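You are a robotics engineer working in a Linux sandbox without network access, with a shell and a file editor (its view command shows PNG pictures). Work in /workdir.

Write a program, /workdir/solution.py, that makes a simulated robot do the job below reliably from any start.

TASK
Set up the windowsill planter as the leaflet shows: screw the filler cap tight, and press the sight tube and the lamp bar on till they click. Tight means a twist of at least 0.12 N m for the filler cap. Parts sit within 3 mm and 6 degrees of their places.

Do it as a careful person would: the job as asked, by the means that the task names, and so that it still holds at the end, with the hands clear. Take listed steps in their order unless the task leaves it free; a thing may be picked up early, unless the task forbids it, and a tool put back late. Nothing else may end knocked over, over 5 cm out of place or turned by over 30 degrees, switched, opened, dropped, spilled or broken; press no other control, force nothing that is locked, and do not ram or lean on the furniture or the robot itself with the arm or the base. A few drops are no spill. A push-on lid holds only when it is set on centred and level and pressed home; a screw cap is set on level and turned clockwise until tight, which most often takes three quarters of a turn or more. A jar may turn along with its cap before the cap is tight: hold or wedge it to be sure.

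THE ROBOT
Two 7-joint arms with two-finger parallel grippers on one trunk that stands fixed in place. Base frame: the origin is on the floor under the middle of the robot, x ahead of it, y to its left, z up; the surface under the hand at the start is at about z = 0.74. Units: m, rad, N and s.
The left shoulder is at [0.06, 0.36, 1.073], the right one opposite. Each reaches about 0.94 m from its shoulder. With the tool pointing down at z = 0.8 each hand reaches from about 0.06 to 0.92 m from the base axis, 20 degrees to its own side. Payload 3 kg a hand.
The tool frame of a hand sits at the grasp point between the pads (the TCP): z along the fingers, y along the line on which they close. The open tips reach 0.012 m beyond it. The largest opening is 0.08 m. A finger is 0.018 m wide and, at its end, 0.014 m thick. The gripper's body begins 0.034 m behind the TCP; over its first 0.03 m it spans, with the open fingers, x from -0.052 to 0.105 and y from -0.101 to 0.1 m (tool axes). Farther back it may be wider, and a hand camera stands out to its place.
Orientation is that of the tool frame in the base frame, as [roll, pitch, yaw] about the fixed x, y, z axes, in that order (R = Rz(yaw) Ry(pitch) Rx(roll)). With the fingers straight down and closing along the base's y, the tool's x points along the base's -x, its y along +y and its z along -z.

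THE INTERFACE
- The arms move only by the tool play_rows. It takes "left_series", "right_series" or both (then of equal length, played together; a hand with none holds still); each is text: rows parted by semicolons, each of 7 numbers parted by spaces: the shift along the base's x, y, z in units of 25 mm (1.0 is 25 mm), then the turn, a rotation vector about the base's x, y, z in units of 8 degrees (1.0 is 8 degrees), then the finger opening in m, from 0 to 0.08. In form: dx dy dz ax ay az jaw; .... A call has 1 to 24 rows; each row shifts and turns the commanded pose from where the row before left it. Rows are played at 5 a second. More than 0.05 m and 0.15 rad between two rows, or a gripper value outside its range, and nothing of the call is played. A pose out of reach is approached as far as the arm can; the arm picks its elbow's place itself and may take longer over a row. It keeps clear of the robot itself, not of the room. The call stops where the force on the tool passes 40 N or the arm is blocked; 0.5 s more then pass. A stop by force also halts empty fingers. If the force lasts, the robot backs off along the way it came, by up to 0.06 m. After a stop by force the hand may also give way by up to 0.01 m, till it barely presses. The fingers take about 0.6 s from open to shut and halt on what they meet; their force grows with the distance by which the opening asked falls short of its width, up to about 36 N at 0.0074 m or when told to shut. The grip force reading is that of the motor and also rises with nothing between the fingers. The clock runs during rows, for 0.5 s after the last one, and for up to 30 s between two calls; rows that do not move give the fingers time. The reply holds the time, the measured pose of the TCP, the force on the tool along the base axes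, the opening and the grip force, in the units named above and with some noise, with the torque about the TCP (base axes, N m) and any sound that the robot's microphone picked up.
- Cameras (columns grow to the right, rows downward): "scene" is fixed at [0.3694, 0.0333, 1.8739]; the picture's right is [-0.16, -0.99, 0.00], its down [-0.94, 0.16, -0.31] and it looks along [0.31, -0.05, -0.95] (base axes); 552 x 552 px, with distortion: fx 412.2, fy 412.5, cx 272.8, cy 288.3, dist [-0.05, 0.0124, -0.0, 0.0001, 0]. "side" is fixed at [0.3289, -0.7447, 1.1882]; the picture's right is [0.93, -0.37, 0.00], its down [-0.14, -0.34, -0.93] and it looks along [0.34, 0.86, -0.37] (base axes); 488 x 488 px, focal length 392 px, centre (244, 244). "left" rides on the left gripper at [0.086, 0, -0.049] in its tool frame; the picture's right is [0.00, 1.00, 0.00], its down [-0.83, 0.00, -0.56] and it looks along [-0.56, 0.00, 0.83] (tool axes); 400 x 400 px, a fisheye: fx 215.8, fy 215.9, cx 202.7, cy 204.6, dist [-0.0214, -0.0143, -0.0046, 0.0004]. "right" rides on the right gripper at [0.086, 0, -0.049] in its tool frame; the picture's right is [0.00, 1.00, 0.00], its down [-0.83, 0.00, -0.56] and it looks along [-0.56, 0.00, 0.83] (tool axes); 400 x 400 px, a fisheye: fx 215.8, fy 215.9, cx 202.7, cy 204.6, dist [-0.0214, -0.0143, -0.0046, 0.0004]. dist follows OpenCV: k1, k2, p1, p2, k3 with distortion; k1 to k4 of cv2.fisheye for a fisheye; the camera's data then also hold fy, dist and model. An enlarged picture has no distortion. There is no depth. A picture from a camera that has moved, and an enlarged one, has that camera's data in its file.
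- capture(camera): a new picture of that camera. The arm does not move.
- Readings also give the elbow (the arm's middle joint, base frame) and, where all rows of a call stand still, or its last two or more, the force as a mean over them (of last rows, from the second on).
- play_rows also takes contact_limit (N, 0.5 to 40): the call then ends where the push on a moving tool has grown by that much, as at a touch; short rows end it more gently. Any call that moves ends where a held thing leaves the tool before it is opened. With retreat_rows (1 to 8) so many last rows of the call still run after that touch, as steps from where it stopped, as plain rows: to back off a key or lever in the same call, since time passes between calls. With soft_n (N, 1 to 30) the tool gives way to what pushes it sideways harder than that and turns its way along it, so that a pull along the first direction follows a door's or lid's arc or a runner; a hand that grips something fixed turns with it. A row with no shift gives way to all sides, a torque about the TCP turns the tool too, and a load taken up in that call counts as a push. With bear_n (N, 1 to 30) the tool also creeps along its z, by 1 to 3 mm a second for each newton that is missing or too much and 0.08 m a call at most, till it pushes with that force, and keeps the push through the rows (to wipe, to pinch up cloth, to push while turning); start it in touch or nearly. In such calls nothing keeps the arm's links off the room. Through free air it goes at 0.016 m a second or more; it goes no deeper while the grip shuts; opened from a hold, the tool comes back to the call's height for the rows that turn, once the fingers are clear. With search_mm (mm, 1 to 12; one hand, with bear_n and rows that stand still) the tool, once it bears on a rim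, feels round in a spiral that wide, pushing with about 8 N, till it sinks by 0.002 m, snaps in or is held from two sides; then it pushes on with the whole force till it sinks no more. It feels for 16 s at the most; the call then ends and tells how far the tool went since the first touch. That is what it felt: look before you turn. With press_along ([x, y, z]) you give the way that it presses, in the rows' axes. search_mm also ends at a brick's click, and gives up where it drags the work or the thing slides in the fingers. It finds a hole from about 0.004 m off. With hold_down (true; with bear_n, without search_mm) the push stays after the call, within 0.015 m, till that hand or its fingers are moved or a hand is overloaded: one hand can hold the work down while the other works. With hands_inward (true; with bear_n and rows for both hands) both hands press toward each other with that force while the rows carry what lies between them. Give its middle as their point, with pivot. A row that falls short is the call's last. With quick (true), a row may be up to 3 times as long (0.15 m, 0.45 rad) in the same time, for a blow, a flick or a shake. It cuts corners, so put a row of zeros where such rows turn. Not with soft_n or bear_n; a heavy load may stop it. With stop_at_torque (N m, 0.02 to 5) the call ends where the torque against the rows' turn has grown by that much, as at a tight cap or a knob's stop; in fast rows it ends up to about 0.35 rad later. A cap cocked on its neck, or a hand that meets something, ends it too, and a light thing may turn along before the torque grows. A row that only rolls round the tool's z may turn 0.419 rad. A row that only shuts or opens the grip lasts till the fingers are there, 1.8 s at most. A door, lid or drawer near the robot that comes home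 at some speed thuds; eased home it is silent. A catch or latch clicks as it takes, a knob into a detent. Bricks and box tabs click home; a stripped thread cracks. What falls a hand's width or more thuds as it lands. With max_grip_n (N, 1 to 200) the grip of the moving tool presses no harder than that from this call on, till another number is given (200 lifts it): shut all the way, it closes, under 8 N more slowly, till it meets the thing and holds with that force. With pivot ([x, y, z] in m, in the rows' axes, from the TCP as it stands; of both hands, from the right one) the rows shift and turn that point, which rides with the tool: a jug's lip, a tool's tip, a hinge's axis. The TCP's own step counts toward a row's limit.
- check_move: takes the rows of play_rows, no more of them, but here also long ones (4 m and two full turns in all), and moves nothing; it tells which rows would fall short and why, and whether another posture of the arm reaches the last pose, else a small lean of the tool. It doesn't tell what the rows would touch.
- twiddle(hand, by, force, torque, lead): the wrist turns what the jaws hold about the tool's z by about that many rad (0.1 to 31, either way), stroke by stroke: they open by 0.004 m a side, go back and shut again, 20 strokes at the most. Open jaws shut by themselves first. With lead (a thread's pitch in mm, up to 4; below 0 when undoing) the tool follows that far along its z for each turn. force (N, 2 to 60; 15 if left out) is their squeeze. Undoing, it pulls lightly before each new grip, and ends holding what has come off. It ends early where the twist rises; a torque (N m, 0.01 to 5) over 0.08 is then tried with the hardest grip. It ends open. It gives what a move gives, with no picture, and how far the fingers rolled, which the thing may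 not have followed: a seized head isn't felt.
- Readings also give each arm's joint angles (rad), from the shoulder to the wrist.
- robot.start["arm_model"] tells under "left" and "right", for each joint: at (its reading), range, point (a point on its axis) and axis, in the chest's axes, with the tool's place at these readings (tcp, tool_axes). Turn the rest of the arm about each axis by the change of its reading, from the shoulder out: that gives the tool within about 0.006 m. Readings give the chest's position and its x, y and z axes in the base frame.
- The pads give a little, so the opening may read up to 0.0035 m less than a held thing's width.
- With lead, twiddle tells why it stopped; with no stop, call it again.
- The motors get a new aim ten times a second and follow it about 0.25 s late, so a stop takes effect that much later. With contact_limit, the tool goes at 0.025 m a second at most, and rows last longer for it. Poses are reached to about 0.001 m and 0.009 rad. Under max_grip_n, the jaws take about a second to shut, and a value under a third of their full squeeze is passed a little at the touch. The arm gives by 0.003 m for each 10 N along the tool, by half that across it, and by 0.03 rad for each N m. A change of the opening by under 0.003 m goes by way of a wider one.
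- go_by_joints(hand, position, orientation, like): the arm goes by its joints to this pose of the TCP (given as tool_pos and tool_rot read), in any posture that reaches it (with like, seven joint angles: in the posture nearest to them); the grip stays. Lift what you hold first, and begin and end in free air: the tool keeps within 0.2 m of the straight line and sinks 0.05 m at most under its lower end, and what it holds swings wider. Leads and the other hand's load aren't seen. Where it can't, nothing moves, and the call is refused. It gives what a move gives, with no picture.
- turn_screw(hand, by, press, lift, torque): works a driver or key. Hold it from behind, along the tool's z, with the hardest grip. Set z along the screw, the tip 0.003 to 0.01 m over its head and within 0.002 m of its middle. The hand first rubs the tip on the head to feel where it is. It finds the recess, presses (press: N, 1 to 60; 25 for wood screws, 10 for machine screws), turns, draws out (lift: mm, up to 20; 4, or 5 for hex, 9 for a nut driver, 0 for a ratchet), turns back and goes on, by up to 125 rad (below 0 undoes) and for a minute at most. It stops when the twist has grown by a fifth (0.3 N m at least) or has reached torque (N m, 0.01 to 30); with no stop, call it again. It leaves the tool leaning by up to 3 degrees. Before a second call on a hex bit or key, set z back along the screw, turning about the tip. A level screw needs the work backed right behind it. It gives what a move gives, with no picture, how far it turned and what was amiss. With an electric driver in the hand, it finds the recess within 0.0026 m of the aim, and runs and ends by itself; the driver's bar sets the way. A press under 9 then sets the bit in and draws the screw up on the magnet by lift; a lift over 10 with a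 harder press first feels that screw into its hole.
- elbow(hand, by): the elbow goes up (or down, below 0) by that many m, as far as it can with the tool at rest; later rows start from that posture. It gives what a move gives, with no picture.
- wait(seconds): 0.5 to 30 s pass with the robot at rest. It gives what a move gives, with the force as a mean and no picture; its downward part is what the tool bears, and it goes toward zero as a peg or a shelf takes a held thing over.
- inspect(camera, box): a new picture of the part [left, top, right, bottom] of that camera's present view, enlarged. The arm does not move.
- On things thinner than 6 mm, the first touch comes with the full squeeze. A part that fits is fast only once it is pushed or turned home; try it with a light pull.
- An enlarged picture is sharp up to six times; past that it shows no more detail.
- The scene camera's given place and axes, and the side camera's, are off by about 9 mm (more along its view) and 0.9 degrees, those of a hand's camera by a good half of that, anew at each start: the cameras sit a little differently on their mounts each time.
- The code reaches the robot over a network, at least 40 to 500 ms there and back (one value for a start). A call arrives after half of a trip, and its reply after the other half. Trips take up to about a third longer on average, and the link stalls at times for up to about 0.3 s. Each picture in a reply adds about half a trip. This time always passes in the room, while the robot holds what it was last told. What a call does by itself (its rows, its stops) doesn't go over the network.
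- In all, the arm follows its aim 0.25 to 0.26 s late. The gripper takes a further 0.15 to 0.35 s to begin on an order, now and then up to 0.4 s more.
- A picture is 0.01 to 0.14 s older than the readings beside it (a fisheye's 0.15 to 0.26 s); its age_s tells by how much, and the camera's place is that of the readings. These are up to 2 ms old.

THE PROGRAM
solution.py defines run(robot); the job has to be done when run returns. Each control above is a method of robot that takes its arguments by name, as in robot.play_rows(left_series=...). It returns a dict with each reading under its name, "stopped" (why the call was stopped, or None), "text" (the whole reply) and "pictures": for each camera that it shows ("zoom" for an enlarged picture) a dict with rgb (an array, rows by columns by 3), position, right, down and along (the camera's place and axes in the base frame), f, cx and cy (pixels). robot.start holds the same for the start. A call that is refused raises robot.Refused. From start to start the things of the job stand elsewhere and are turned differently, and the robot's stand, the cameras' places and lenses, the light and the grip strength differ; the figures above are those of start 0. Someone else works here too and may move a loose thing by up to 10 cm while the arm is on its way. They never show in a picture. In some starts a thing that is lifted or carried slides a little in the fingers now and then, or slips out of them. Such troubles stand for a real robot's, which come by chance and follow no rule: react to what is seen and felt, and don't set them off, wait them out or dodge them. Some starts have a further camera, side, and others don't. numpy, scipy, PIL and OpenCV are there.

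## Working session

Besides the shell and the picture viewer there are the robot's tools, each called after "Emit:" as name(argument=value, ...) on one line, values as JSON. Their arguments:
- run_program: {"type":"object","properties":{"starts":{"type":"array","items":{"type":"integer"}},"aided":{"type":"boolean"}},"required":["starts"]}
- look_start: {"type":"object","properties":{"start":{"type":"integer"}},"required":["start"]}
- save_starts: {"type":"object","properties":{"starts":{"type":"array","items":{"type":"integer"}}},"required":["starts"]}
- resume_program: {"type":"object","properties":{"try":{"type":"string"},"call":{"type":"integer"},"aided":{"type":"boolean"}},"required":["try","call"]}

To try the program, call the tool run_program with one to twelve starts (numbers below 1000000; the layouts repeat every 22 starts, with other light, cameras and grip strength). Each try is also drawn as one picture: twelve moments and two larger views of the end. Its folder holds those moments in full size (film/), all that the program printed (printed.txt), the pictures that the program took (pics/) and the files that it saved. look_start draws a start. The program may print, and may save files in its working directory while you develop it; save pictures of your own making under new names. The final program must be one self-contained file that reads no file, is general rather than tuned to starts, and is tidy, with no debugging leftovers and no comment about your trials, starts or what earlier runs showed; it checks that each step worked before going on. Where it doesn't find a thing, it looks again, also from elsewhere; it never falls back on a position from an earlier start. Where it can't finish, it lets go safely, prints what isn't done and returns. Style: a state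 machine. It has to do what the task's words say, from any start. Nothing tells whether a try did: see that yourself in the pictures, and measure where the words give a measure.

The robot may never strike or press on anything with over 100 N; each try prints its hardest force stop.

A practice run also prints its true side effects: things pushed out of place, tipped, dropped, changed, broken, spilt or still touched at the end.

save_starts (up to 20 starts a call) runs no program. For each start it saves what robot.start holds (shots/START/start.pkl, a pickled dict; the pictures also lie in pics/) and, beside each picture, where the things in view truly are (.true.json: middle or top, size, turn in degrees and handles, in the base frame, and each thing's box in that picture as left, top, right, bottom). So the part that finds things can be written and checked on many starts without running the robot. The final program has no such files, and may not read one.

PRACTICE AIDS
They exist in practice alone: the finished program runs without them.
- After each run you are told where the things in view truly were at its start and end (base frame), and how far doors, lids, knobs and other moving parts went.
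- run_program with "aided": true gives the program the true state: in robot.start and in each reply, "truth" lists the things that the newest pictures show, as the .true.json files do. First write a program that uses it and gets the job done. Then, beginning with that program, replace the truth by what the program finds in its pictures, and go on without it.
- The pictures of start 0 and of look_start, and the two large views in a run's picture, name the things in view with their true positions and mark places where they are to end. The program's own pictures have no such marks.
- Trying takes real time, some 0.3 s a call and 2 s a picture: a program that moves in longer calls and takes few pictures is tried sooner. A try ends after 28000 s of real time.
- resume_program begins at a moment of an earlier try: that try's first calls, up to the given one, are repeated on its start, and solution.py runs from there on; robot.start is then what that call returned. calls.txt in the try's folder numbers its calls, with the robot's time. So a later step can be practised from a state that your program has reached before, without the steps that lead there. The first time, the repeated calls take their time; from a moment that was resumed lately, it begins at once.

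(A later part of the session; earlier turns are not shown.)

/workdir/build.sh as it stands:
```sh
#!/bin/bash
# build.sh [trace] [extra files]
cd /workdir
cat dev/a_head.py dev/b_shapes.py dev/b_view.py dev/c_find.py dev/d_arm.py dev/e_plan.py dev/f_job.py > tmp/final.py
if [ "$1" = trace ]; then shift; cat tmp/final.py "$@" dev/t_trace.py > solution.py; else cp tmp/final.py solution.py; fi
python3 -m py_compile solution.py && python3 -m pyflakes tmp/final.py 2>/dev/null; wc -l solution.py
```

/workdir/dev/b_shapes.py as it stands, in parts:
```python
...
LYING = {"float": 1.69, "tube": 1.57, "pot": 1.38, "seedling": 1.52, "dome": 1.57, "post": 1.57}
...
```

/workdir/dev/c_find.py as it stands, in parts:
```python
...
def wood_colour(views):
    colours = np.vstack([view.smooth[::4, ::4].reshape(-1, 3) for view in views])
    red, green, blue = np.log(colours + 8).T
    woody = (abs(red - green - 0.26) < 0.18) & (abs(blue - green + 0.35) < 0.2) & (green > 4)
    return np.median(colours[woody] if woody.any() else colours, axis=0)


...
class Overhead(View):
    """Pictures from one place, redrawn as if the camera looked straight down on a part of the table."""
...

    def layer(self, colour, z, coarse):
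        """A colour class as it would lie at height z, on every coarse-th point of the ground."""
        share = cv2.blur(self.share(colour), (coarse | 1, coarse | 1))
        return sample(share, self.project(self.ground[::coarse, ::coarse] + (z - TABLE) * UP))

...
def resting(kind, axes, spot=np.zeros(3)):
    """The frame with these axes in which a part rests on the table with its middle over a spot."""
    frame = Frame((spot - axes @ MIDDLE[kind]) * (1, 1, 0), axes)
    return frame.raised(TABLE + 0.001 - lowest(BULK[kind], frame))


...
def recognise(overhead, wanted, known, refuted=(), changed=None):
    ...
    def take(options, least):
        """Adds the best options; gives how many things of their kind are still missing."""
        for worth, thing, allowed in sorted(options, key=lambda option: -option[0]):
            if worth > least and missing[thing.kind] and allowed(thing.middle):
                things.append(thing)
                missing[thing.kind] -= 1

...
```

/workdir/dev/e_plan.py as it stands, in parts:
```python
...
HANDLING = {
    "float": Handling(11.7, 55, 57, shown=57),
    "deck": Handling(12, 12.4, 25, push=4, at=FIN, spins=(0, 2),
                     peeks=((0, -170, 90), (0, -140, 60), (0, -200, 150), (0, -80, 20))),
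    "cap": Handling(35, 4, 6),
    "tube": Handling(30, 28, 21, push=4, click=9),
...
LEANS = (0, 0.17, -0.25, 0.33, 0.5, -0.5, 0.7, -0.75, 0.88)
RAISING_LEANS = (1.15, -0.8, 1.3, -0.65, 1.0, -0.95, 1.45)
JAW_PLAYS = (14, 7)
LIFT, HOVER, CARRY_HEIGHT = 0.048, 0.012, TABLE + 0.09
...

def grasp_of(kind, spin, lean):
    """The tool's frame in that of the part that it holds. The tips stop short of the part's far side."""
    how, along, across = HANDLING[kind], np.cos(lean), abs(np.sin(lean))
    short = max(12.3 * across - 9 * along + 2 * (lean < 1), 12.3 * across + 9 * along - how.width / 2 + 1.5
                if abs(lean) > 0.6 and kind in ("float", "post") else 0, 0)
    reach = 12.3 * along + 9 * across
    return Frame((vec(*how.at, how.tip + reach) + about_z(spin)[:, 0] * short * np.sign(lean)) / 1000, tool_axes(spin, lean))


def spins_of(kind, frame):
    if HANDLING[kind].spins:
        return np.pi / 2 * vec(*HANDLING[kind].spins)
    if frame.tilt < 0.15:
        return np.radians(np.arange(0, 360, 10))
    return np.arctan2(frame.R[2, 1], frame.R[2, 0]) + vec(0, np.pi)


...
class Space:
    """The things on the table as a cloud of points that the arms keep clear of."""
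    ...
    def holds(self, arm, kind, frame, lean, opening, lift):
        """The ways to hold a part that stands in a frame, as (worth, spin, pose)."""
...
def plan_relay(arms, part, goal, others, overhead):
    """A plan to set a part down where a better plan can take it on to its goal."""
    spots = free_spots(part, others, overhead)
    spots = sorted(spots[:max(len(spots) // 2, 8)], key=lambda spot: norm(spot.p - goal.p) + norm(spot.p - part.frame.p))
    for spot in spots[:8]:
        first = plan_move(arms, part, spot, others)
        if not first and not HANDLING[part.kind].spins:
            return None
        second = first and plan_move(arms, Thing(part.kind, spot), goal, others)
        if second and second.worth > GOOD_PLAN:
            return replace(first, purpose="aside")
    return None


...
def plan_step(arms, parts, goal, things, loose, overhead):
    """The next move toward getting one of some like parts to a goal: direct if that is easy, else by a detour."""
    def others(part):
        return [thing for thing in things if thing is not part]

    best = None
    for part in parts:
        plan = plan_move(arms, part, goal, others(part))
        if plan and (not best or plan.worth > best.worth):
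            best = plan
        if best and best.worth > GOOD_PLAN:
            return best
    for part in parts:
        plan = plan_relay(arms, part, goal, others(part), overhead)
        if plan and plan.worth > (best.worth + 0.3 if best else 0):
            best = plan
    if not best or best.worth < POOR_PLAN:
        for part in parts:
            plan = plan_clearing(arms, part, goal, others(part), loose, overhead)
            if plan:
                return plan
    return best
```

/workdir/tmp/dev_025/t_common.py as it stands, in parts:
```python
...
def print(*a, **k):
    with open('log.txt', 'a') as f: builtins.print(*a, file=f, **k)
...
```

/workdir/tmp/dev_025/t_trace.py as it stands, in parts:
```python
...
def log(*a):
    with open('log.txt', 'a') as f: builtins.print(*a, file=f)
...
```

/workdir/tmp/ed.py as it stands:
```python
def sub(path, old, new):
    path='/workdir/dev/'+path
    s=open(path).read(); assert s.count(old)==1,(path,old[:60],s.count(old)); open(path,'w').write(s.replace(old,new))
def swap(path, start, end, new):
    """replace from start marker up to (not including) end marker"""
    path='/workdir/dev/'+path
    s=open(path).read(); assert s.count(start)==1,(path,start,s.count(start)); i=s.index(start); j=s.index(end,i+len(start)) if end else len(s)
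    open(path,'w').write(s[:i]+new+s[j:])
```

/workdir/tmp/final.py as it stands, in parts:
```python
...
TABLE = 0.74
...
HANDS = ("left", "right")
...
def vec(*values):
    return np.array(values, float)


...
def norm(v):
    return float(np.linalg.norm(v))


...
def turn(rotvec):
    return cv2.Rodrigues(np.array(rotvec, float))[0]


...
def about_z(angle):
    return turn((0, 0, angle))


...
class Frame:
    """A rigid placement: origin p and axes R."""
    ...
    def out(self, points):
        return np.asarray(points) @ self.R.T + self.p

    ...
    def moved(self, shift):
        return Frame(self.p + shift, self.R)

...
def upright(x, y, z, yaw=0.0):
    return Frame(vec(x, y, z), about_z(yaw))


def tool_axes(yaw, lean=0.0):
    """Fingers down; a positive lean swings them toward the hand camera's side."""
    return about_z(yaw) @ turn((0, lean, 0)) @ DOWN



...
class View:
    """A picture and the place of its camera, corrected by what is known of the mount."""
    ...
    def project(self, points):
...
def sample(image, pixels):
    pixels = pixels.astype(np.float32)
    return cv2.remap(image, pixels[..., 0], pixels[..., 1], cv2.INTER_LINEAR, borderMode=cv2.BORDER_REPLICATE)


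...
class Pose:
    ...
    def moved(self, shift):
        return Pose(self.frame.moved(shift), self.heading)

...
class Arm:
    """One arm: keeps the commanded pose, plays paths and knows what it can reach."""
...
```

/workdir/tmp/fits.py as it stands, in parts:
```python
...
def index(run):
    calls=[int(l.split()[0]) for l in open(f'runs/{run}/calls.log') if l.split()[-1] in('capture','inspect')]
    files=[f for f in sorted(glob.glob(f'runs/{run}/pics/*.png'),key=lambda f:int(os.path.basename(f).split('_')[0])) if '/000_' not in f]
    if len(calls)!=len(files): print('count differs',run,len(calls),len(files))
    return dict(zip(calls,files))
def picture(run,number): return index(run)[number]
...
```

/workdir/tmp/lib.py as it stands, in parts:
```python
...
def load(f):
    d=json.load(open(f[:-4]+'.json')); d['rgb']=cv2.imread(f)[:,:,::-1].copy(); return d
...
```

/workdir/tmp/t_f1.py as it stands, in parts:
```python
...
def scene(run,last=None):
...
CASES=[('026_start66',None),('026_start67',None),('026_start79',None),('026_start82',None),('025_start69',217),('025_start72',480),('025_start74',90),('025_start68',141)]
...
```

```bash
cd /workdir; tail -c 2600 dev/f_job.py; echo ------; cat dev/t_trace.py dev/t_drop.py; cat tmp/w.py; echo -----; cat tmp/t_p2.py; echo ----; cat tmp/t_f1.py
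```

```text
ambda option: len(option[0]))
        if len(stroke) < 5:
            raise Trouble("there is no room to turn the cap")
        self.use(arm)
        middle, half = (stroke[0] + stroke[-1]) / 2, min(stroke[0] - stroke[-1], CAP_STROKE) / 2
        arm.jaw = 0.046
        self.travel(self.cap_grip(middle + half).raised(LIFT))
        bench.measure_tank([arm.look()], 0.015)
        arm.settle(self.cap_grip(middle + half).raised(0.04))
        arm.move(self.cap_grip(middle + half), speed=0.025, contact_limit=5)
        tight = any(self.turn_cap(middle + half, middle - half) for _ in range(int(15 / half)))
        arm.move(arm.aim.raised(LIFT), speed=0.06, rest=2)
        cap = bench.on_tank("cap")
        cap.frame = bench.tank.frame @ CAP_HOME
        self.cap_tight = tight and self.see_seated(cap)
        self.see_planter(cap.frame, 0.3)
        if not self.cap_tight:
            raise Trouble("the cap is not tight")
        return self.choose

    # ------------------------------------------------------------ when things go wrong

    def put_back(self):
        """Stands a held part where it came from, opens the fingers and draws them up."""
        arm = self.arm
        if self.held and arm.width > 0.005:
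            back = Pose.of(self.plan.part.frame @ self.held.frame.inverse(), self.plan.pick.heading)
            high = max(arm.aim.p[2], back.p[2] + 0.22)
            way = self.way_to(arm, back.raised(LIFT)) or (arm.aim.level(high), back.level(high), back.raised(LIFT))
            arm.go(*way, speed=0.1, rest=2)
            arm.go(arm.aim.level(back.p[2] - 0.004), speed=0.02, contact_limit=3)
        self.held = None
        if arm.jaw == 0:
            arm.set_jaw(arm.width + JAW_PLAYS[1] / 1000)
        if arm.aim.p[2] < arm.home.p[2] - LIFT:
            arm.go(arm.aim.raised(LIFT), speed=0.06)

    def recover(self):
        """Frees the hand, so as to look at everything anew and try another way."""
        self.arm.mishaps.append(self.arm.aim)
        self.put_back()
        return self.survey

    def finish(self):
        """Lets go, takes the hands clear and tells how far the job got."""
        with contextlib.suppress(*self.troubles):
            if self.arm.jaw == 0:
                self.put_back()
        for arm in self.arms:
            with contextlib.suppress(*self.troubles):
                self.park(arm)
        left = [f"seat the {step.kind}" for step in self.steps] + ["tighten the cap"] * (not self.cap_tight)
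        print("Not done: " + ", ".join(left) if left else "The planter is set up.")


def run(robot):
    Job(robot).run()
------


# ================= development trace (never part of the final program)
import builtins, os, pickle, signal, sys, time, traceback
np.set_printoptions(suppress=True, precision=1, linewidth=200)
_T = dict(job=None, truth=[], pic=0, fits=[])
def log(*a):
    with open('log.txt', 'a') as f: builtins.print(*a, file=f)
def print(*a):
    builtins.print(*a); log('PRINT', *a)
def _late(*_):
    log('WATCHDOG', [f.name for f in traceback.extract_stack()][-14:]); pickle.dump(_T['fits'], open('fits.pkl', 'wb')); os._exit(3)
signal.signal(signal.SIGALRM, _late); signal.alarm(WATCHDOG if 'WATCHDOG' in globals() else 3000)

class _Robot:
    def __init__(self, robot): self._r = robot; self.start = robot.start; self.Refused = robot.Refused; self.n = 0; self.t = 0
    def __getattr__(self, name):
        def call(**k):
            w = time.time(); r = getattr(self._r, name)(**k); self.n += 1; self.t = r.get('time_s', self.t)
            h = 'right' if 'right_series' in k else 'left' if 'left_series' in k else _T['job'].arm.name
            with open('calls.log', 'a') as out:
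                head = (self.n, '%.1f real %.1f' % (self.t, time.time() - w), '<'.join([f.name for f in traceback.extract_stack(limit=6)][-3::-1]))
                if h + '_tool_rot' in r:
                    f = read_frame(r, h)
                    builtins.print(*head, h[0], 'rows', k.get(h + '_series', '').count(';') + 1, np.round(1000 * f.p, 1), 'h %.2f' % f.yaw, 'F', vec(*r[h + '_ft_force']), 'M', r[h + '_moment'], 'w %.1f' % (1000 * r[h + '_grip_width']), r.get('stopped') or '', r.get('heard') or '', file=out)
                else: builtins.print(*head, name, file=out)
            if r.get('pictures'):
                _T['truth'] = r.get('truth', []); _T['pic'] = self.n
            if h + '_tool_rot' in r and (r.get('stopped') or r.get('heard') or 'out of reach' in r['text']):
                a = _T['job'].arm
                log('     #%d' % self.n, (r.get('stopped') or '').split('): ')[-1][:70], r.get('heard') or '', 'REACH' * ('out of reach' in r['text']), 'F', vec(*r[a.name + '_ft_force']), 'z%.4f' % r[a.name + '_tool_pos'][2])
            return r
        return call

_view_init = View.__init__
def _init(self, picture, mount=np.zeros(6)):
    _view_init(self, picture, mount); self.number, self.truth = _T['pic'], _T['truth']
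    self.meta = {k: v for k, v in picture.items() if k != 'rgb'}; self.mount = mount.copy()
View.__init__ = _init

_KIND = {id(v): k for k, v in SHAPES.items()}; _KIND[id(DECKED)] = 'tank'
def _error(kind, frame, truth):
    pts = frame.out(np.vstack([s.points for s in SHAPES[kind] if s.colour]))
    own = np.vstack([s.points for s in BULK[kind]] + [[(0, 0, 0)]]); mid = frame.out((own.min(0) + own.max(0)) / 2)
    ts = [t for t in truth if t['name'].split()[-1] == kind]
    if not ts: return ''
    t = min(ts, key=lambda t: norm(mid - t['centre']))
    e = 1000 * (mid - t['centre'])
    return 'err %s tilt %.1f/%d' % (e, np.degrees(frame.tilt), t['tilt']) + (' yaw %.1f' % np.degrees(wrap(frame.yaw - np.radians(t['yaw']), np.pi / 2)) if kind in ('tank', 'deck', 'bar', 'post') else '')
_locate = locate
def locate(views, solids, frame, ways, slack):
    out, support = _locate(views, solids, frame, ways, slack)
    who = sys._getframe(1).f_code.co_name
    if who == 'measure': who = sys._getframe(2).f_code.co_name
    if who == 'confirm': who = 'c_' + sys._getframe(3).f_code.co_name
    kind = _KIND.get(id(solids)) or getattr(sys._getframe(1).f_locals.get('part'), 'kind', 'tank')
    if who != '<listcomp>' and who != 'fit_mount': log('   fit %-12s %-8s #%s sup %.2f n%s moved %s' % (who, kind, [v.number for v in views], support, [len(outline(v, solids, out)[0]) for v in views], 1000 * (out.p - frame.p)), _error(kind, out, views[0].truth))
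    P = lambda f: (f.p, f.R); S = lambda s: dict(s.__dict__, points=None)
    _T['fits'].append(dict(who=who, kind=kind, views=[dict(number=v.number, meta=v.meta, mount=v.mount, truth=v.truth, screens=[(S(s), P(f)) for s, f in v.screens]) for v in views], solids=[S(s) for s in solids], frame=P(frame), ways=ways, slack=slack, out=P(out), support=support))
    return out, support

def _traced(name):
    inner = getattr(Job, name)
    def state(self):
        if name not in ('approach', 'release', 'lower', 'check'): log('%s t=%.0f #%d cpu %.0f' % (name, self.robot.t, self.robot.n, time.process_time()), self.steps[0].kind if self.steps else '')
        try: nxt = inner(self)
        except Exception as e:
            log('  EXC', repr(e), [f.name + ':%d' % f.lineno for f in traceback.extract_tb(e.__traceback__)[1:]]); raise
        p = self.plan
        if name in ('choose', 'approach') and p and nxt:
            log('  plan %s %s worth %.2f at %.3f,%.3f h %.2f lean %.2f -> h %.2f %s' % (p.part.kind, p.arm.name, p.worth, *p.part.frame.p[:2], p.pick.heading, -np.arcsin((about_z(-p.pick.heading) @ p.pick.frame.R)[0, 2]), p.place.heading, 'open %d ' % p.opening + ('' if p.purpose == 'seat' else p.purpose.upper() + ' %.2f,%.2f' % tuple(p.goal.p[:2]))))
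        if name == 'survey': log('  found', ' '.join('%s(%.2f,%.2f)' % (t.kind[:4], *t.frame.p[:2]) for t in self.bench.things))
        if name == 'calibrate': log('  mount', self.arm.name, 1000 * self.arm.mount, 'drift', 1000 * self.bench.drift, _error('tank', self.bench.tank.frame, _T['truth']))
        if name == 'pick': log('  width %.1f' % (1000 * self.arm.width))
        return nxt
    setattr(Job, name, state)
for _n in STATES if 'STATES' in globals() else 'survey calibrate choose approach pick align lower set_aside drag release check tighten recover search scout finish'.split():
    if hasattr(Job, _n): _traced(_n)
_settle = Arm.settle
def _settled(self, goal, point=np.zeros(3), tolerance=0.0015):
    n = self.robot.n; _settle(self, goal, point, tolerance)
    with open('calls.log', 'a') as out: builtins.print('   settled in', self.robot.n - n, 'goal', np.round(1000 * goal.p, 1), 'err', 1000 * (self.pose.frame.out(point) - goal.frame.out(point)), 'rot', 1000 * turn_of(self.pose.frame.R @ goal.frame.R.T), file=out)
Arm.settle = _settled
_see_held = Job.see_held
def _seen_held(self, view):
    was = self.held.frame; _see_held(self, view); log('   held moved', 1000 * (self.held.frame.p - was.p), 'turn %.1f' % np.degrees(norm(turn_of(self.held.frame.R @ was.R.T))), 'w %.1f' % (1000 * self.arm.width), _error(self.held.kind, self.carried.frame, view.truth))
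Job.see_held = _seen_held
_sink = Job.sink
def _sunk(self, target):
    short = _sink(self, target); log('  sink short %.1f try %d off %s F %s' % (1000 * short, self.attempt, 1000 * (self.carried.frame.p - target.p)[:2], self.arm.force)); return short
Job.sink = _sunk
_snug = Job.snug
def _snugged(self):
    h = self.arm.aim.heading; ok = _snug(self); log('  snug', ok, 'by %.3f' % (h - self.arm.aim.heading), 'F', self.arm.force, 'Mz %.2f' % self.arm.moment[2], 'z %.4f' % self.arm.pose.p[2]); return ok
Job.snug = _snugged

def run(robot):
    robot = _Robot(robot); job = _T['job'] = Job(robot)
    try: job.run()
    finally:
        pickle.dump(_T['fits'], open('fits.pkl', 'wb'))
        T = robot.capture(camera='scene').get('truth', [])
        log('END t=%.0f calls %d cpu %.0f' % (robot.t, robot.n, time.process_time()))
# practice only: makes fallen parts to learn from
def run(robot):
    robot = _Robot(robot); job = _T['job'] = Job(robot); bench = job.bench
    seed = int(1e4 * abs(robot.start['right_tool_pos'][0] + robot.start['left_tool_pos'][1])); rng = np.random.default_rng(seed)
    records = []
    def record(tag, v):
        records.append(dict(tag=tag, number=v.number, meta=v.meta, mount=v.mount, truth=v.truth, wood=job.arm.wood, screens=[(dict(s.__dict__, points=None), (f.p, f.R)) for s, f in v.screens]))
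    def until(test, state):
        for _ in range(60):
            if test(state): return
            try: state = state()
            except job.troubles as e: job.note(e); state = job.recover
    def drop(step):
        parts = [p for p in bench.loose if p.kind == step.kind]
        plan = parts and plan_step(job.arms, parts[:1], bench.tank.frame @ step.frame, bench.things, bench.loose, bench.overhead)
        if not plan or plan.purpose != 'seat': return log('skip', step.kind)
        job.plan = plan; job.use(plan.arm)
        if job.approach() != job.pick: return
        job.pick(); arm = job.arm
        way = job.way_to(arm, job.peek(job.hovering_over(bench.tank.frame @ job.seat)))
        poses = [arm.aim]
        for g in (way[0], way[0], way[1], way[1], way[2]): poses += poses[-1].steps_to(g, 0.14 / 5, 0.7 / 5)
        k = int(rng.integers(0, min(len(poses) - 1, 24))); k = 0 if rng.random() < 0.25 else k
        w = arm.width + 0.005; path = (poses + poses[-1:] * 4)[:k + 5]
        rows = [row_between(a, b, 0 if i < k else w) for i, (a, b) in enumerate(zip(path, path[1:]))]
        for i in range(0, len(rows), 24): arm.reply = robot.play_rows(**{arm.name + '_series': ';'.join(rows[i:i + 24])})
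        arm.aim, arm.jaw = path[-1], w; at = (path[min(k + 2, len(path) - 1)].frame @ job.held.frame).p
        log('DROPPED', step.kind, 'row', k, 'of', len(poses), 'at', 1000 * at); job.held = None
        records.append(dict(tag='drop', kind=step.kind, at=at))
        arm.go(arm.aim.raised(0.03), rest=3)
    try:
        until(lambda s: s == job.choose, job.survey)
        decked = seed % 3 != 0
        if decked: until(lambda s: s == job.choose and len(job.steps) == len(STEPS) - 2, job.choose)
        order = [s for s in job.steps if s.kind not in ('deck', 'bar')] + [s for s in job.steps if s.kind in ('bar', 'deck')]
        order.sort(key=lambda s: s.kind != 'post')
        for step in order:
            try: drop(step)
            except job.troubles as e: log('drop failed', step.kind, e); job.put_back()
        for arm in job.arms: job.park(arm)
        records.append(dict(tag='state', mounts={a.name: (a.mount, a.wood) for a in job.arms}, drift=bench.drift, tank=(bench.tank.frame.p, bench.tank.frame.R), mounted=[(t.kind, t.frame.p, t.frame.R) for t in bench.mounted], call=robot.n))
        try: bench.survey(robot, job.needed)
        except job.troubles as e: log('survey failed', e)
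        truth = robot.capture(camera='scene')['truth']
        records.append(dict(tag='truth', truth=truth, last=robot.n))
        for t in truth:
            kind = t['name'].split()[-1]
            if kind not in PARTS or kind in [m.kind for m in bench.mounted]: continue
            log('REST', kind, np.round(t['centre'], 3), 'tilt', t['tilt'], 'foot', t['foot_top_z'])
            if t['centre'][2] < 0.7 or (t['tilt'] < 3 and t['foot_top_z'][0] < 0.747): continue
            try:
                thing = Thing(kind if kind in ('deck', 'bar') else 'dome', upright(*t['centre'][:2], TABLE, np.radians(t['yaw'])))
                job.use_nearer(thing.frame.p); job.go_to_see(thing, job.arm.bearing(thing.frame.p))
                record(('wide', t['name']), job.arm.look())
                if kind not in ('deck', 'bar', 'post'): record(('zoom', t['name']), job.arm.look(vec(*t['centre']) + 0.045 * np.vstack([np.eye(3), -np.eye(3)])))
            except job.troubles as e: log('look failed', e)
        for arm in job.arms: job.park(arm)
    finally:
        pickle.dump(records, open('records.pkl', 'wb')); pickle.dump(_T['fits'], open('fits.pkl', 'wb')); log('END', robot.t, robot.n)
WATCHDOG=2000
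-----
exec(open('/workdir/tmp/lib.py').read())
class Rb: pass
rng=np.random.default_rng(int(sys.argv[1]))
for s in map(int,sys.argv[1:]):
    rb=Rb(); rb.start=pickle.load(open(f'shots/{s}/start.pkl','rb')); arms=[Arm(rb,h) for h in HANDS]; t0=time.time()
    T=[Thing(kind_of(t),true_frame(t)) for t in tab.truth(s)]; g=lambda k:[t for t in T if t.kind==k]; tank=g('tank')[0]; b=g('bar')[0].frame.p; loose=[t for t in T if t is not tank]
    T+=[Thing('leaflet',standing('leaflet')[1].moved(vec(b[0]+.175,b[1]+.38,0))),Thing('wall',upright(b[0]+.37,0,TABLE,-np.pi/2)),Thing('blue tray',upright(b[0]-.005,b[1]+.075,TABLE)),Thing('yellow tray',upright(b[0]+.005,b[1]+.74,TABLE))]
    T0=[Thing(t.kind,t.frame) for t in T]; O=Rb(); O.bare=lambda p:p[:,1].min()>b[1]-.08 and not any(t.near(p.mean(0),.03) for t in T0 if 'tray' in t.kind)
    out=[]; done=set()
    for st in STEPS:
        k=st.kind; goal=tank.frame@st.frame; part=[t for t in loose if t.kind==k][0]
        if k in LYING and k not in done:
            done.add(k); home=part.frame.p; others=Space([t for t in T if t is not part])
            for _ in range(50):
                u=rng.random()**2; spot=home+(goal.p-home)*u+rng.normal(0,.03,3)
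                part.frame=resting(k,about_z(rng.uniform(0,6.28))@turn((0,LYING[k],0)),spot)
                if gap_between(others.points,BULK[k],part.frame)>0.002 and not tank.near(part.middle,0.01): break
            t1=time.time(); P=plan_step(arms,[part],goal,T,loose,O); ax=part.frame.R[:,2]
            d='%s(%.2f,%.2f,%d)'%(k[:4],*part.middle[:2],np.degrees(np.arctan2(ax[1],ax[0])))
            if P:
                lean=-np.arcsin((about_z(-P.place.heading)@P.place.frame.R)[0,2]); out.append(d+'%s%+.2f w%.1f %s'%(P.arm.name[0].upper(),lean,P.worth,'' if P.purpose=='seat' else 'ASIDE-'+P.part.kind[:3]))
            else: out.append(d+'NONE')
            out[-1]+=' %.0fs;'%(time.time()-t1)
        part.frame=goal; loose.remove(part)
    print(s,' '.join(out),flush=True)
----
from fits import *
def records(run): return pickle.load(open(f'runs/{run}/records.pkl','rb'))
def scene(run,last=None):
    if last is None:
        R=records(run); tr=[r for r in R if r['tag']=='truth'][0]; last=tr['last']; truth=tr['truth']; drift=[r for r in R if r['tag']=='state'][0]['drift']
    else:
        drift=vec(*map(float,re.findall(r'drift \[([^\]]*)\]',open(f'runs/{run}/log.txt').read())[-1].split()))/1000; truth=None
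    V=[]
    for k in range(last-7,last):
        d=load(picture(run,k)); d['position']=vec(*d['position'])+drift; V.append(View(d))
    return Overhead(V,wood_colour(V[1:4]),(0.24,-0.62),(1.15,0.78)),truth
import re
CASES=[('026_start66',None),('026_start67',None),('026_start79',None),('026_start82',None),('025_start69',217),('025_start72',480),('025_start74',90),('025_start68',141)]
if __name__=='__main__':
  for run,last in CASES[:4]:
    if run=='025_start72': last=[n for n in index(run) if n>466][6]+1
    o,truth=scene(run,last); print('==',run)
    kinds={'025_start69':['tube'],'025_start72':['post'],'025_start74':['deck'],'025_start68':['deck']}.get(run,sys.argv[1:] or PARTS)
    for kind in kinds:
        T=[t for t in truth or [] if kind_of(t)==kind]; s='%-8s'%kind; t0=time.time()
        for name,rests in (('S',standing(kind)),('F',fallen(kind))):
            s+=' |'+name
            for w,f in o.search(kind,rests,count=8)[:4]:
                if w<0.8: continue
                m=Thing(kind,f).middle; t=min(T,key=lambda t:norm((m-t['centre'])[:2])) if T else None
                d=norm((m-t['centre'])[:2]) if t else 1
                s+=' %.2f'%w+('(t%d %dmm)'%(t['tilt'],1000*d) if d<0.035 else '(%.2f,%.2f)'%tuple(m[:2]))
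        print(s,'%.0fs'%(time.time()-t0))
```

```bash
cd /workdir/tmp; cat lib.py | head -40; cat > t_p3.py <<'EOF'
exec(open('/workdir/tmp/lib.py').read())
class Rb: pass
rb=Rb(); rb.start=pickle.load(open('shots/0/start.pkl','rb')); arms=[Arm(rb,h) for h in HANDS]
print(arms[0].limits.round(2).tolist())
sp=Space([])
for k in LYING:
    print('==',k)
    for lean in RAISING_LEANS:
        how=HANDLING[k]; s=''
        for spot in (vec(.5,.2,0),vec(.7,.1,0),vec(.65,-.3,0)):
            for yaw in np.arange(12)*np.pi/6:
                f=resting(k,about_z(yaw)@turn((0,LYING[k],0)),spot)
                n=[len(sp.holds(a,k,f,lean,how.width+14,LIFT)) for a in arms]
                s+='.LRB'[(n[0]>0)+2*(n[1]>0)]
            s+=' '
        for spot in (vec(.4,.2,0),vec(.55,.1,0),vec(.65,.3,0)):
            n=[len(sp.holds(a,k,upright(*spot[:2],TABLE),lean,how.width+14,0.05)) for a in arms]; s+=' %s'%n
        print('%+.2f'%lean,s)
EOF
cd /workdir; ./build.sh >/dev/null; cd tmp; export OMP_NUM_THREADS=1; timeout 500 python3 t_p3.py
```

```text
import pickle,glob,json,sys,time,os
os.chdir('/workdir'); sys.path.insert(0,'tmp')
from mont import mont
for _f in sorted(glob.glob('dev/[a-f]_*.py')): exec(compile(open(_f).read(),_f,'exec'))
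np.set_printoptions(suppress=True,precision=2,linewidth=170)
SETS={22:'019',34:'020',36:'020',38:'020',43:'020'}
def data(s):
    D=pickle.load(open(f'runs/{SETS[s]}_start{s}/data.pkl','rb'))
    for d in D: d['pic']['rgb']=cv2.imdecode(d['jpg'],1)
    return D
def load(f):
    d=json.load(open(f[:-4]+'.json')); d['rgb']=cv2.imread(f)[:,:,::-1].copy(); return d
def kind_of(t): return t['name'].split()[-1]
def true_frame(t):
    f=upright(*t['centre'][:2],t['foot_top_z'][0],np.radians(t['yaw']))
    return f@Frame(vec(0,-.0126,0)) if kind_of(t)=='tank' else f
def draw(v,items,k=2):
    im=cv2.resize(v.rgb[:,:,::-1].astype(np.uint8),None,fx=k,fy=k,interpolation=cv2.INTER_CUBIC)
    for solids,f in items:
        for u in outline(v,solids,f)[1]: cv2.circle(im,tuple(np.round(((u+.5)*k-.5)*16).astype(int).tolist()),10,(0,255,255),-1,cv2.LINE_AA,4)
    return im
def views_of(ds,mount=np.zeros(6)):
    out=[]
    for d in ds:
        v=View(d['pic'],mount); v.screens=[(s,Frame(*d['tool'])@BACKWARD) for s in finger_blocks(round(1000*d["width"]))+HAND_BODY]; out.append(v)
    return out
def calib(D,hand,show=False):
    tank=[true_frame(t) for t in D[0]['truth'] if kind_of(t)=='tank'][0]
    V=views_of([d for d in D if d['tag']=='cal' and d['hand']==hand]); S=SHAPES['tank']; fs=[]
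    for v in V:
        f,sc=match(v,S,tank,each_of(freedoms(.02,.02,yaw=.05))); f,su=refine([v],S,f,freedoms(.01,.01,.01,.02,.02,.05)); fs.append(f)
    m=np.zeros(6); f,su=refine(V,S,fs[0].raised(TABLE-fs[0].p[2]) if 0 else upright(*fs[0].p[:2],TABLE,fs[0].yaw),freedoms(.02,.02,yaw=.05),fs,m)
    if show: print(hand,'mount',m*1000,'tank err',(f.p-tank.p)*1000,'yaw %.2f'%np.degrees(f.yaw),'sup %.2f'%su)
    return m,f,V
def mounts(s):
    fn=f'tmp/mount{s}.pkl'
    if not os.path.exists(fn):
        D=data(s); S=SHAPES['tank']; out={}
        tank=[true_frame(t) for t in D[0]['truth'] if kind_of(t)=='tank'][0]
        for h in HANDS:
[[-2.86, 2.86], [-1.73, 1.73], [-2.86, 2.86], [0.1, 3.04], [-2.86, 2.86], [-0.58, 3.12], [-3.65, 2.08]]
== float
+1.15 ............ ............ ............  [20, 8] [16, 6] [12, 0]
-0.80 ............ ............ ............  [15, 7] [14, 7] [14, 8]
+1.30 BLLL..RRRRRB LLLLLBBBRRR. RR......RRRR  [20, 6] [13, 6] [10, 0]
-0.65 ............ ............ ............  [14, 12] [14, 9] [15, 7]
+1.00 ............ ............ ............  [20, 10] [21, 10] [15, 1]
-0.95 LLL..R..LLBB ..LL.R..LB.. RRRR.L...RRR  [0, 0] [0, 0] [0, 0]
+1.45 BBBL.RRRRRRB LLLLLBBBBRRL RR..RRRRRRRR  [21, 4] [10, 3] [7, 0]
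== tube
+1.15 BLLL..RRRRRB LLLLLRBBRRR. RR......RRRR  [0, 0] [0, 0] [0, 0]
-0.80 LLL..R..LLBB ..LL.R..LB.. RRRR.L...RRR  [0, 0] [0, 0] [0, 0]
+1.30 BBBL.RRRRRRB LLLLLBBBBRRL RR..RRRRRRRR  [0, 0] [0, 0] [0, 0]
-0.65 ............ ............ ............  [15, 14] [14, 10] [15, 4]
+1.00 ............ ............ ............  [20, 10] [20, 9] [14, 1]
-0.95 LLL.RRR.LLBB .LLL.RRLBBR. RRRRRL...RRR  [0, 0] [0, 0] [0, 0]
+1.45 BBBLLBBBBRRB LLLLBBBBBRRL R...RRRRRRRR  [0, 0] [0, 0] [0, 0]
== pot
+1.15 BBBL.RRBRRRB LLLLLBBBBRRL RR..RRRRRRRR  [20, 7] [16, 6] [12, 0]
-0.80 LLL.RRR.LLBB .LLL.RRLBBR. RRRRRL...RRR  [0, 0] [0, 0] [0, 0]
+1.30 BBBLLBBBBRRB LLLLBBBBBRRL R..RRRRRRRRR  [0, 0] [0, 0] [0, 0]
-0.65 LLL..R..LLBB ..LL.R..LB.. RRRR.L...RRR  [15, 14] [14, 10] [15, 5]
+1.00 BLLL..RRRRRB LLLLLBBBRRRL RR...R..RRRR  [20, 10] [21, 9] [15, 1]
-0.95 BLLLRRRRLBBB .LLLLRBBLBB. RRRRRL..RRRR  [0, 0] [0, 0] [0, 0]
+1.45 BBBLLBBBBBRB BBLLBBBBBRRB R..RRRRRRRRR  [0, 0] [0, 0] [0, 0]
== seedling
+1.15 BLLL..RRRRRB LLLLLBBBRRR. RR..L...RRRR  [20, 7] [16, 6] [12, 0]
-0.80 LLL..R..LLBB ..LL.R..LB.. RRRB.L...RRR  [0, 0] [0, 0] [0, 0]
+1.30 BBBL.RRBRRRB LLLLLBBBBRRL RR..RRRRRRRR  [20, 5] [12, 4] [10, 0]
-0.65 ............ ............ ............  [14, 14] [14, 10] [15, 5]
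+1.00 ............ ............ ............  [20, 10] [21, 9] [15, 1]
-0.95 LLL.RRR.LLBB .LLL.RRLBBR. RRRRRL...RRR  [0, 0] [0, 0] [0, 0]
+1.45 BBBLLBBBBRRB LLLLBBBBBRRL R..RRRRRRRRR  [0, 0] [0, 0] [0, 0]
== dome
+1.15 BLLL..RRRRRB LLLLLBBBRRRL RR......RRRR  [20, 8] [17, 6] [12, 0]
-0.80 LLL.RR..LLBB ..LL.R..LB.. RRRR.L...RRR  [15, 7] [14, 7] [14, 8]
+1.30 BBBL.RRRRRRB LLLLBBBBBRRL RR..RRRRRRRR  [20, 6] [13, 6] [10, 0]
-0.65 LLL..R..LLBB ..L..R..LL.. .RRR.....RRR  [14, 15] [14, 10] [15, 6]
+1.00 ............ ............ ............  [20, 10] [21, 10] [16, 1]
-0.95 LLL.RRR.LLBB .LLL.RRLBBR. RRRRRL...RRR  [0, 0] [0, 0] [0, 0]
+1.45 BBBLLBBBBRRB LLLLBBBBBRRL R...RRRRRRRR  [21, 4] [10, 3] [7, 0]
== post
+1.15 LLLL..R..RRB ..LLLRRBRRR. RR.LLL..RRRR  [2, 1] [2, 0] [2, 0]
-0.80 ............ ............ ............  [2, 1] [2, 0] [2, 2]
+1.30 LLLL.RRRRRRB .LLLLBBBRRR. RR..LB..RRRR  [2, 0] [2, 0] [2, 0]
-0.65 ............ ............ ............  [2, 2] [2, 3] [2, 1]
+1.00 ............ ............ ............  [2, 1] [2, 0] [2, 2]
-0.95 LLLL.RR.LLBB ..LL.R.LLR.. .RRBRLL..RRR  [1, 1] [1, 0] [1, 2]
+1.45 BLLLLBRBRRRB LLLLLBBBBRRL R...BBRRRRRR  [2, 0] [1, 0] [1, 0]
```

```bash
cd /workdir; cat > tmp/e1.py <<'EOF'
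import sys; sys.path.insert(0,'/workdir/tmp')
from ed import *
swap('e_plan.py','def grasp_of(','def spins_of(','''def grasp_of(kind, spin, lean):
    """The tool's frame in that of the part that it holds. The tips stop short of the part's far side."""
    how, along, across = HANDLING[kind], np.cos(lean), abs(np.sin(lean))
    short = max(12.3 * across - 9 * along + 2 * (lean < 1), 0)
    if abs(lean) > 0.6 and kind in ("float", "post"):
        short = max(short, 12.3 * across + 9 * along - how.width / 2 + 1.5)
    height = max(how.tip + 12.3 * along + 9 * across, 46 * (lean > 1))
    point = vec(*how.at, height) + about_z(spin)[:, 0] * short * np.sign(lean)
    return Frame(point / 1000, tool_axes(spin, lean))


''')
sub('e_plan.py','''        if not first and not HANDLING[part.kind].spins:
            return None''','''        if not first and not HANDLING[part.kind].spins and part.frame.tilt < 1:
            return None''')
sub('e_plan.py','''        if plan and plan.worth > (best.worth + 0.3 if best else 0):''','''        if plan and (not best or plan.worth > best.worth + 0.3):''')
sub('../tmp/t_p2.py',"else: out.append(d+'NONE')","""else:
                def picks(things): return sum(len(Space(things).holds(a,k,part.frame,l,HANDLING[k].width+7,LIFT)) for a in arms for l in RAISING_LEANS)
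                oth=[t for t in T if t is not part]
                out.append(d+'NONE all%d fixed%d notray%d free%d'%(picks(oth),picks([t for t in oth if t not in loose]),picks([t for t in oth if t not in loose and 'tray' not in t.kind]),picks([])))""")
EOF
cat tmp/ed.py; python3 tmp/e1.py; cd tmp; export OMP_NUM_THREADS=1; (timeout 400 python3 t_p2.py 0 1 2 3 > p2a.txt &) ; timeout 400 python3 t_p2.py 4 5 6 7 > p2b.txt; sleep 5; cat p2a.txt p2b.txt | tr ';' '\n'
```

```text
def sub(path, old, new):
    path='/workdir/dev/'+path
    s=open(path).read(); assert s.count(old)==1,(path,old[:60],s.count(old)); open(path,'w').write(s.replace(old,new))
def swap(path, start, end, new):
    """replace from start marker up to (not including) end marker"""
    path='/workdir/dev/'+path
    s=open(path).read(); assert s.count(start)==1,(path,start,s.count(start)); i=s.index(start); j=s.index(end,i+len(start)) if end else len(s)
    open(path,'w').write(s[:i]+new+s[j:])
0 floa(0.50,0.26,152)L-0.00 w3.2 ASIDE-pot 4s
 tube(0.76,0.43,-138)L+1.30 w2.4  1s
 pot(0.51,0.04,-125)L-0.65 w2.5 ASIDE-pot 2s
 seed(0.58,0.05,128)R-0.80 w1.9  2s
 dome(0.63,-0.07,18)NONE all0 fixed0 notray0 free7 15s
 post(0.85,-0.16,-96)R-0.00 w3.0 ASIDE-bar 5s

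1 floa(0.56,0.26,-87)NONE all0 fixed0 notray0 free3 13s
 tube(0.57,0.13,93)NONE all0 fixed0 notray0 free3 11s
 pot(0.69,0.34,3)NONE all0 fixed0 notray0 free6 13s
 seed(0.52,-0.01,60)NONE all0 fixed0 notray0 free9 15s
 dome(0.39,0.01,69)L-0.00 w3.2 ASIDE-dom 5s
 post(0.68,-0.10,171)NONE all0 fixed0 notray0 free5 8s

2 floa(0.54,0.20,14)NONE all0 fixed0 notray0 free3 12s
 tube(0.52,0.07,100)NONE all0 fixed0 notray0 free4 13s
 pot(0.46,0.22,-36)L-0.65 w1.8  2s
 seed(0.42,-0.12,-117)NONE all0 fixed3 notray3 free3 15s
 dome(0.53,-0.19,-147)L-0.80 w2.7  0s
 post(0.80,-0.21,92)NONE all0 fixed0 notray0 free0 7s

4 floa(0.53,0.27,-5)NONE all0 fixed0 notray0 free3 14s
 tube(0.50,0.30,179)NONE all0 fixed0 notray0 free5 11s
 pot(0.54,0.30,80)L-0.65 w2.4  1s
 seed(0.74,-0.14,96)L-0.00 w3.2 ASIDE-dom 11s
 dome(0.41,-0.17,137)L+1.30 w2.5  0s
 post(0.79,-0.18,-88)R-0.00 w3.0 ASIDE-bar 5s

5 floa(0.60,0.20,102)L-0.00 w3.2 ASIDE-pot 7s
 tube(0.40,0.24,-64)L-0.95 w2.6  1s
 pot(0.55,0.21,-36)NONE all0 fixed0 notray0 free13 14s
 seed(0.45,-0.26,-90)R+1.30 w1.7  1s
 dome(0.65,-0.01,40)L-0.65 w1.7  2s
 post(0.60,-0.08,-21)R-0.00 w3.0 ASIDE-bar 5s

6 floa(0.75,0.25,-20)NONE all0 fixed0 notray0 free1 12s
 tube(0.80,0.26,-169)NONE all0 fixed0 notray0 free3 14s
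 pot(0.52,0.24,58)L-0.00 w3.2 ASIDE-pot 7s
 seed(0.53,0.05,-92)L-0.00 w3.2 ASIDE-see 5s
 dome(0.84,-0.04,-27)NONE all0 fixed0 notray0 free0 12s
 post(0.76,-0.28,-51)R-0.00 w3.0 ASIDE-bar 6s

7 floa(0.64,0.15,-95)NONE all0 fixed0 notray0 free3 13s
 tube(0.46,0.29,15)NONE all0 fixed0 notray1 free5 13s
 pot(0.54,0.28,-148)NONE all0 fixed0 notray0 free9 14s
 seed(0.69,-0.03,-1)R-0.00 w3.0 ASIDE-see 6s
 dome(0.60,-0.16,-169)L+1.45 w1.7  1s
 post(0.68,-0.16,39)NONE all0 fixed0 notray2 free2 6s
```

```bash
cd /workdir; cat > tmp/e2.py <<'EOF'
import sys; sys.path.insert(0,'/workdir/tmp')
from ed import *
sub('e_plan.py','''    return np.arctan2(frame.R[2, 1], frame.R[2, 0]) + vec(0, np.pi)''','''    rolls = vec(0, 0.15, -0.15, 0.3, -0.3, 0.45, -0.45)
    return np.arctan2(frame.R[2, 1], frame.R[2, 0]) + np.concatenate([rolls, rolls + np.pi])''')
sub('e_plan.py','RAISING_LEANS = (1.15, -0.8, 1.3, -0.65, 1.0, -0.95, 1.45)','RAISING_LEANS = (1.15, -0.8, 1.3, -0.65, 1.0, -0.95, 1.45, 1.57)')
EOF
python3 tmp/e2.py; cd tmp; export OMP_NUM_THREADS=1; (timeout 500 python3 t_p2.py 0 1 2 3 > p2a.txt &) ; timeout 500 python3 t_p2.py 4 5 6 7 > p2b.txt; sleep 45; cat p2a.txt p2b.txt | tr ';' '\n'
```

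```text
0 floa(0.50,0.26,152)L-0.00 w3.2 ASIDE-pot 7s
 tube(0.76,0.43,-138)L+1.30 w2.4  1s
 pot(0.51,0.04,-125)L-0.65 w2.5 ASIDE-pot 4s
 seed(0.58,0.05,128)L+1.15 w2.2 ASIDE-see 2s
 dome(0.63,-0.07,18)L+1.45 w1.7 ASIDE-dom 3s
 post(0.85,-0.16,-96)R-0.00 w3.0 ASIDE-bar 4s

1 floa(0.56,0.26,-87)NONE all1 fixed1 notray1 free16 23s
 tube(0.57,0.13,93)NONE all0 fixed0 notray0 free19 20s
 pot(0.69,0.34,3)L-0.00 w3.2 ASIDE-pot 8s
 seed(0.52,-0.01,60)NONE all5 fixed6 notray6 free44 41s
 dome(0.39,0.01,69)R-0.80 w1.7  2s
 post(0.68,-0.10,171)NONE all0 fixed0 notray0 free7 8s

2 floa(0.54,0.20,14)NONE all0 fixed0 notray0 free21 20s
 tube(0.52,0.07,100)L+1.57 w1.8  2s
 pot(0.46,0.22,-36)L-0.65 w2.4  1s
 seed(0.42,-0.12,-117)L-0.00 w3.2 ASIDE-see 9s
 dome(0.53,-0.19,-147)L-0.80 w2.7  1s
 post(0.80,-0.21,92)NONE all0 fixed0 notray0 free1 7s

3 floa(0.53,0.22,132)L+0.17 w3.0 ASIDE-pot 14s
 tube(0.56,0.13,59)NONE all0 fixed0 notray0 free36 20s
 pot(0.57,0.31,-36)L-0.65 w1.5  2s
 seed(0.60,-0.19,4)R-0.00 w3.0 ASIDE-bar 20s
 dome(0.76,0.06,-101)NONE all0 fixed0 notray0 free32 18s
 post(0.74,-0.29,-54)R-0.00 w3.0 ASIDE-bar 6s

NE all0 fixed0 notray0 free6 10s
 post(0.74,-0.29,-54)R-0.00 w3.0 ASIDE-bar 10s

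4 floa(0.53,0.27,-5)L-0.00 w3.0 ASIDE-pot 16s
 tube(0.50,0.30,179)NONE all1 fixed1 notray2 free30 26s
 pot(0.54,0.30,80)L-0.65 w2.4  1s
 seed(0.74,-0.14,96)R-0.75 w1.8 ASIDE-pos 9s
 dome(0.41,-0.17,137)L+1.30 w2.5  1s
 post(0.79,-0.18,-88)R-0.00 w3.0 ASIDE-bar 6s

5 floa(0.60,0.20,102)L-0.00 w3.2 ASIDE-pot 12s
 tube(0.40,0.24,-64)L-0.95 w2.6  1s
 pot(0.55,0.21,-36)NONE all0 fixed0 notray0 free60 21s
 seed(0.45,-0.26,-90)R+1.30 w1.7  2s
 dome(0.65,-0.01,40)L+1.15 w2.5  1s
 post(0.60,-0.08,-21)R-0.00 w3.0 ASIDE-bar 3s

6 floa(0.75,0.25,-20)NONE all0 fixed0 notray0 free8 16s
 tube(0.80,0.26,-169)L+0.33 w2.8 ASIDE-pot 7s
 pot(0.52,0.24,58)L+1.00 w2.4 ASIDE-pot 2s
 seed(0.53,0.05,-92)L-0.00 w3.2 ASIDE-see 7s
 dome(0.84,-0.04,-27)NONE all0 fixed0 notray0 free1 15s
 post(0.76,-0.28,-51)R-0.00 w3.0 ASIDE-bar 6s

7 floa(0.64,0.15,-95)NONE all0 fixed0 notray0 free17 25s
 tube(0.46,0.29,15)L-0.00 w3.2 ASIDE-pot 12s
 pot(0.54,0.28,-148)NONE all5 fixed5 notray5 free56 43s
 seed(0.69,-0.03,-1)R-0.00 w3.0 ASIDE-see 6s
 dome(0.60,-0.16,-169)L+1.15 w2.5  1s
 post(0.68,-0.16,39)NONE all0 fixed0 notray2 free2 6s
```

```bash
cd /workdir; cat > tmp/e3.py <<'EOF'
import sys; sys.path.insert(0,'/workdir/tmp')
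from ed import *
sub('c_find.py','''    def layer(self, colour, z, coarse):''','''    def change_since(self, earlier):
        """A test of whether the table looks different round a spot."""
        before = sample(earlier.smooth, earlier.project(self.ground))
        difference = np.linalg.norm(cv2.blur(self.smooth - before, (9, 9)), axis=2) / (before.mean(2) + 30)
        nearby = cv2.dilate(difference, np.ones((21, 21)))
        return lambda spot: sample(nearby, self.project(vec(*spot[:2], TABLE + 0.01))[None, None]).item() > 0.07

    def layer(self, colour, z, coarse):''')
sub('c_find.py','''        """Adds the best options; gives how many things of their kind are still missing."""
''','')
EOF
python3 tmp/e3.py; cd tmp; cat > t_c1.py <<'EOF'
from t_f1 import *
def first(run):
    idx=index(run); V=[View(load(picture(run,k))) for k in sorted(idx) if k>0][:7]
    o=Overhead(V,wood_colour(V[1:4]),(0.24,-0.62),(1.15,0.78))
    drift=vec(*map(float,re.findall(r'drift \[([^\]]*)\]',open(f'runs/{run}/log.txt').read())[-1].split()))/1000
    o.camera=o.camera.moved(drift); return o
def last_of(run,last):
    return [n for n in index(run) if n>466][6]+1 if run=='025_start72' else last
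if __name__=='__main__':
  ims=[]
  for run,last in CASES[2:]:
    o,truth=scene(run,last_of(run,last)); e=first(run)
    before = sample(e.smooth, e.project(o.ground))
    d=np.linalg.norm(cv2.blur(o.smooth - before, (9, 9)), axis=2) / (before.mean(2) + 30)
    print(run,np.percentile(d,[25,50,75,90]))
    im=o.rgb[:,:,::-1].astype(np.uint8).copy(); cs,_=cv2.findContours((d>0.07).astype(np.uint8),cv2.RETR_LIST,cv2.CHAIN_APPROX_NONE); cv2.drawContours(im,cs,-1,(0,0,255),1)
    ims.append(cv2.resize(im,None,fx=.85,fy=.85,interpolation=cv2.INTER_AREA))
  cv2.imwrite('tmp/m1.png',np.vstack([np.hstack(ims[i:i+2]) for i in (0,2,4)]))
EOF
export OMP_NUM_THREADS=1; timeout 300 python3 t_c1.py
```

```text
026_start79 [0.01 0.03 0.06 0.21]
026_start82 [0.01 0.02 0.06 0.28]
025_start69 [0.   0.01 0.02 0.06]
025_start72 [0.01 0.03 0.09 0.29]
025_start74 [0.   0.01 0.02 0.15]
025_start68 [0.   0.01 0.01 0.06]
```

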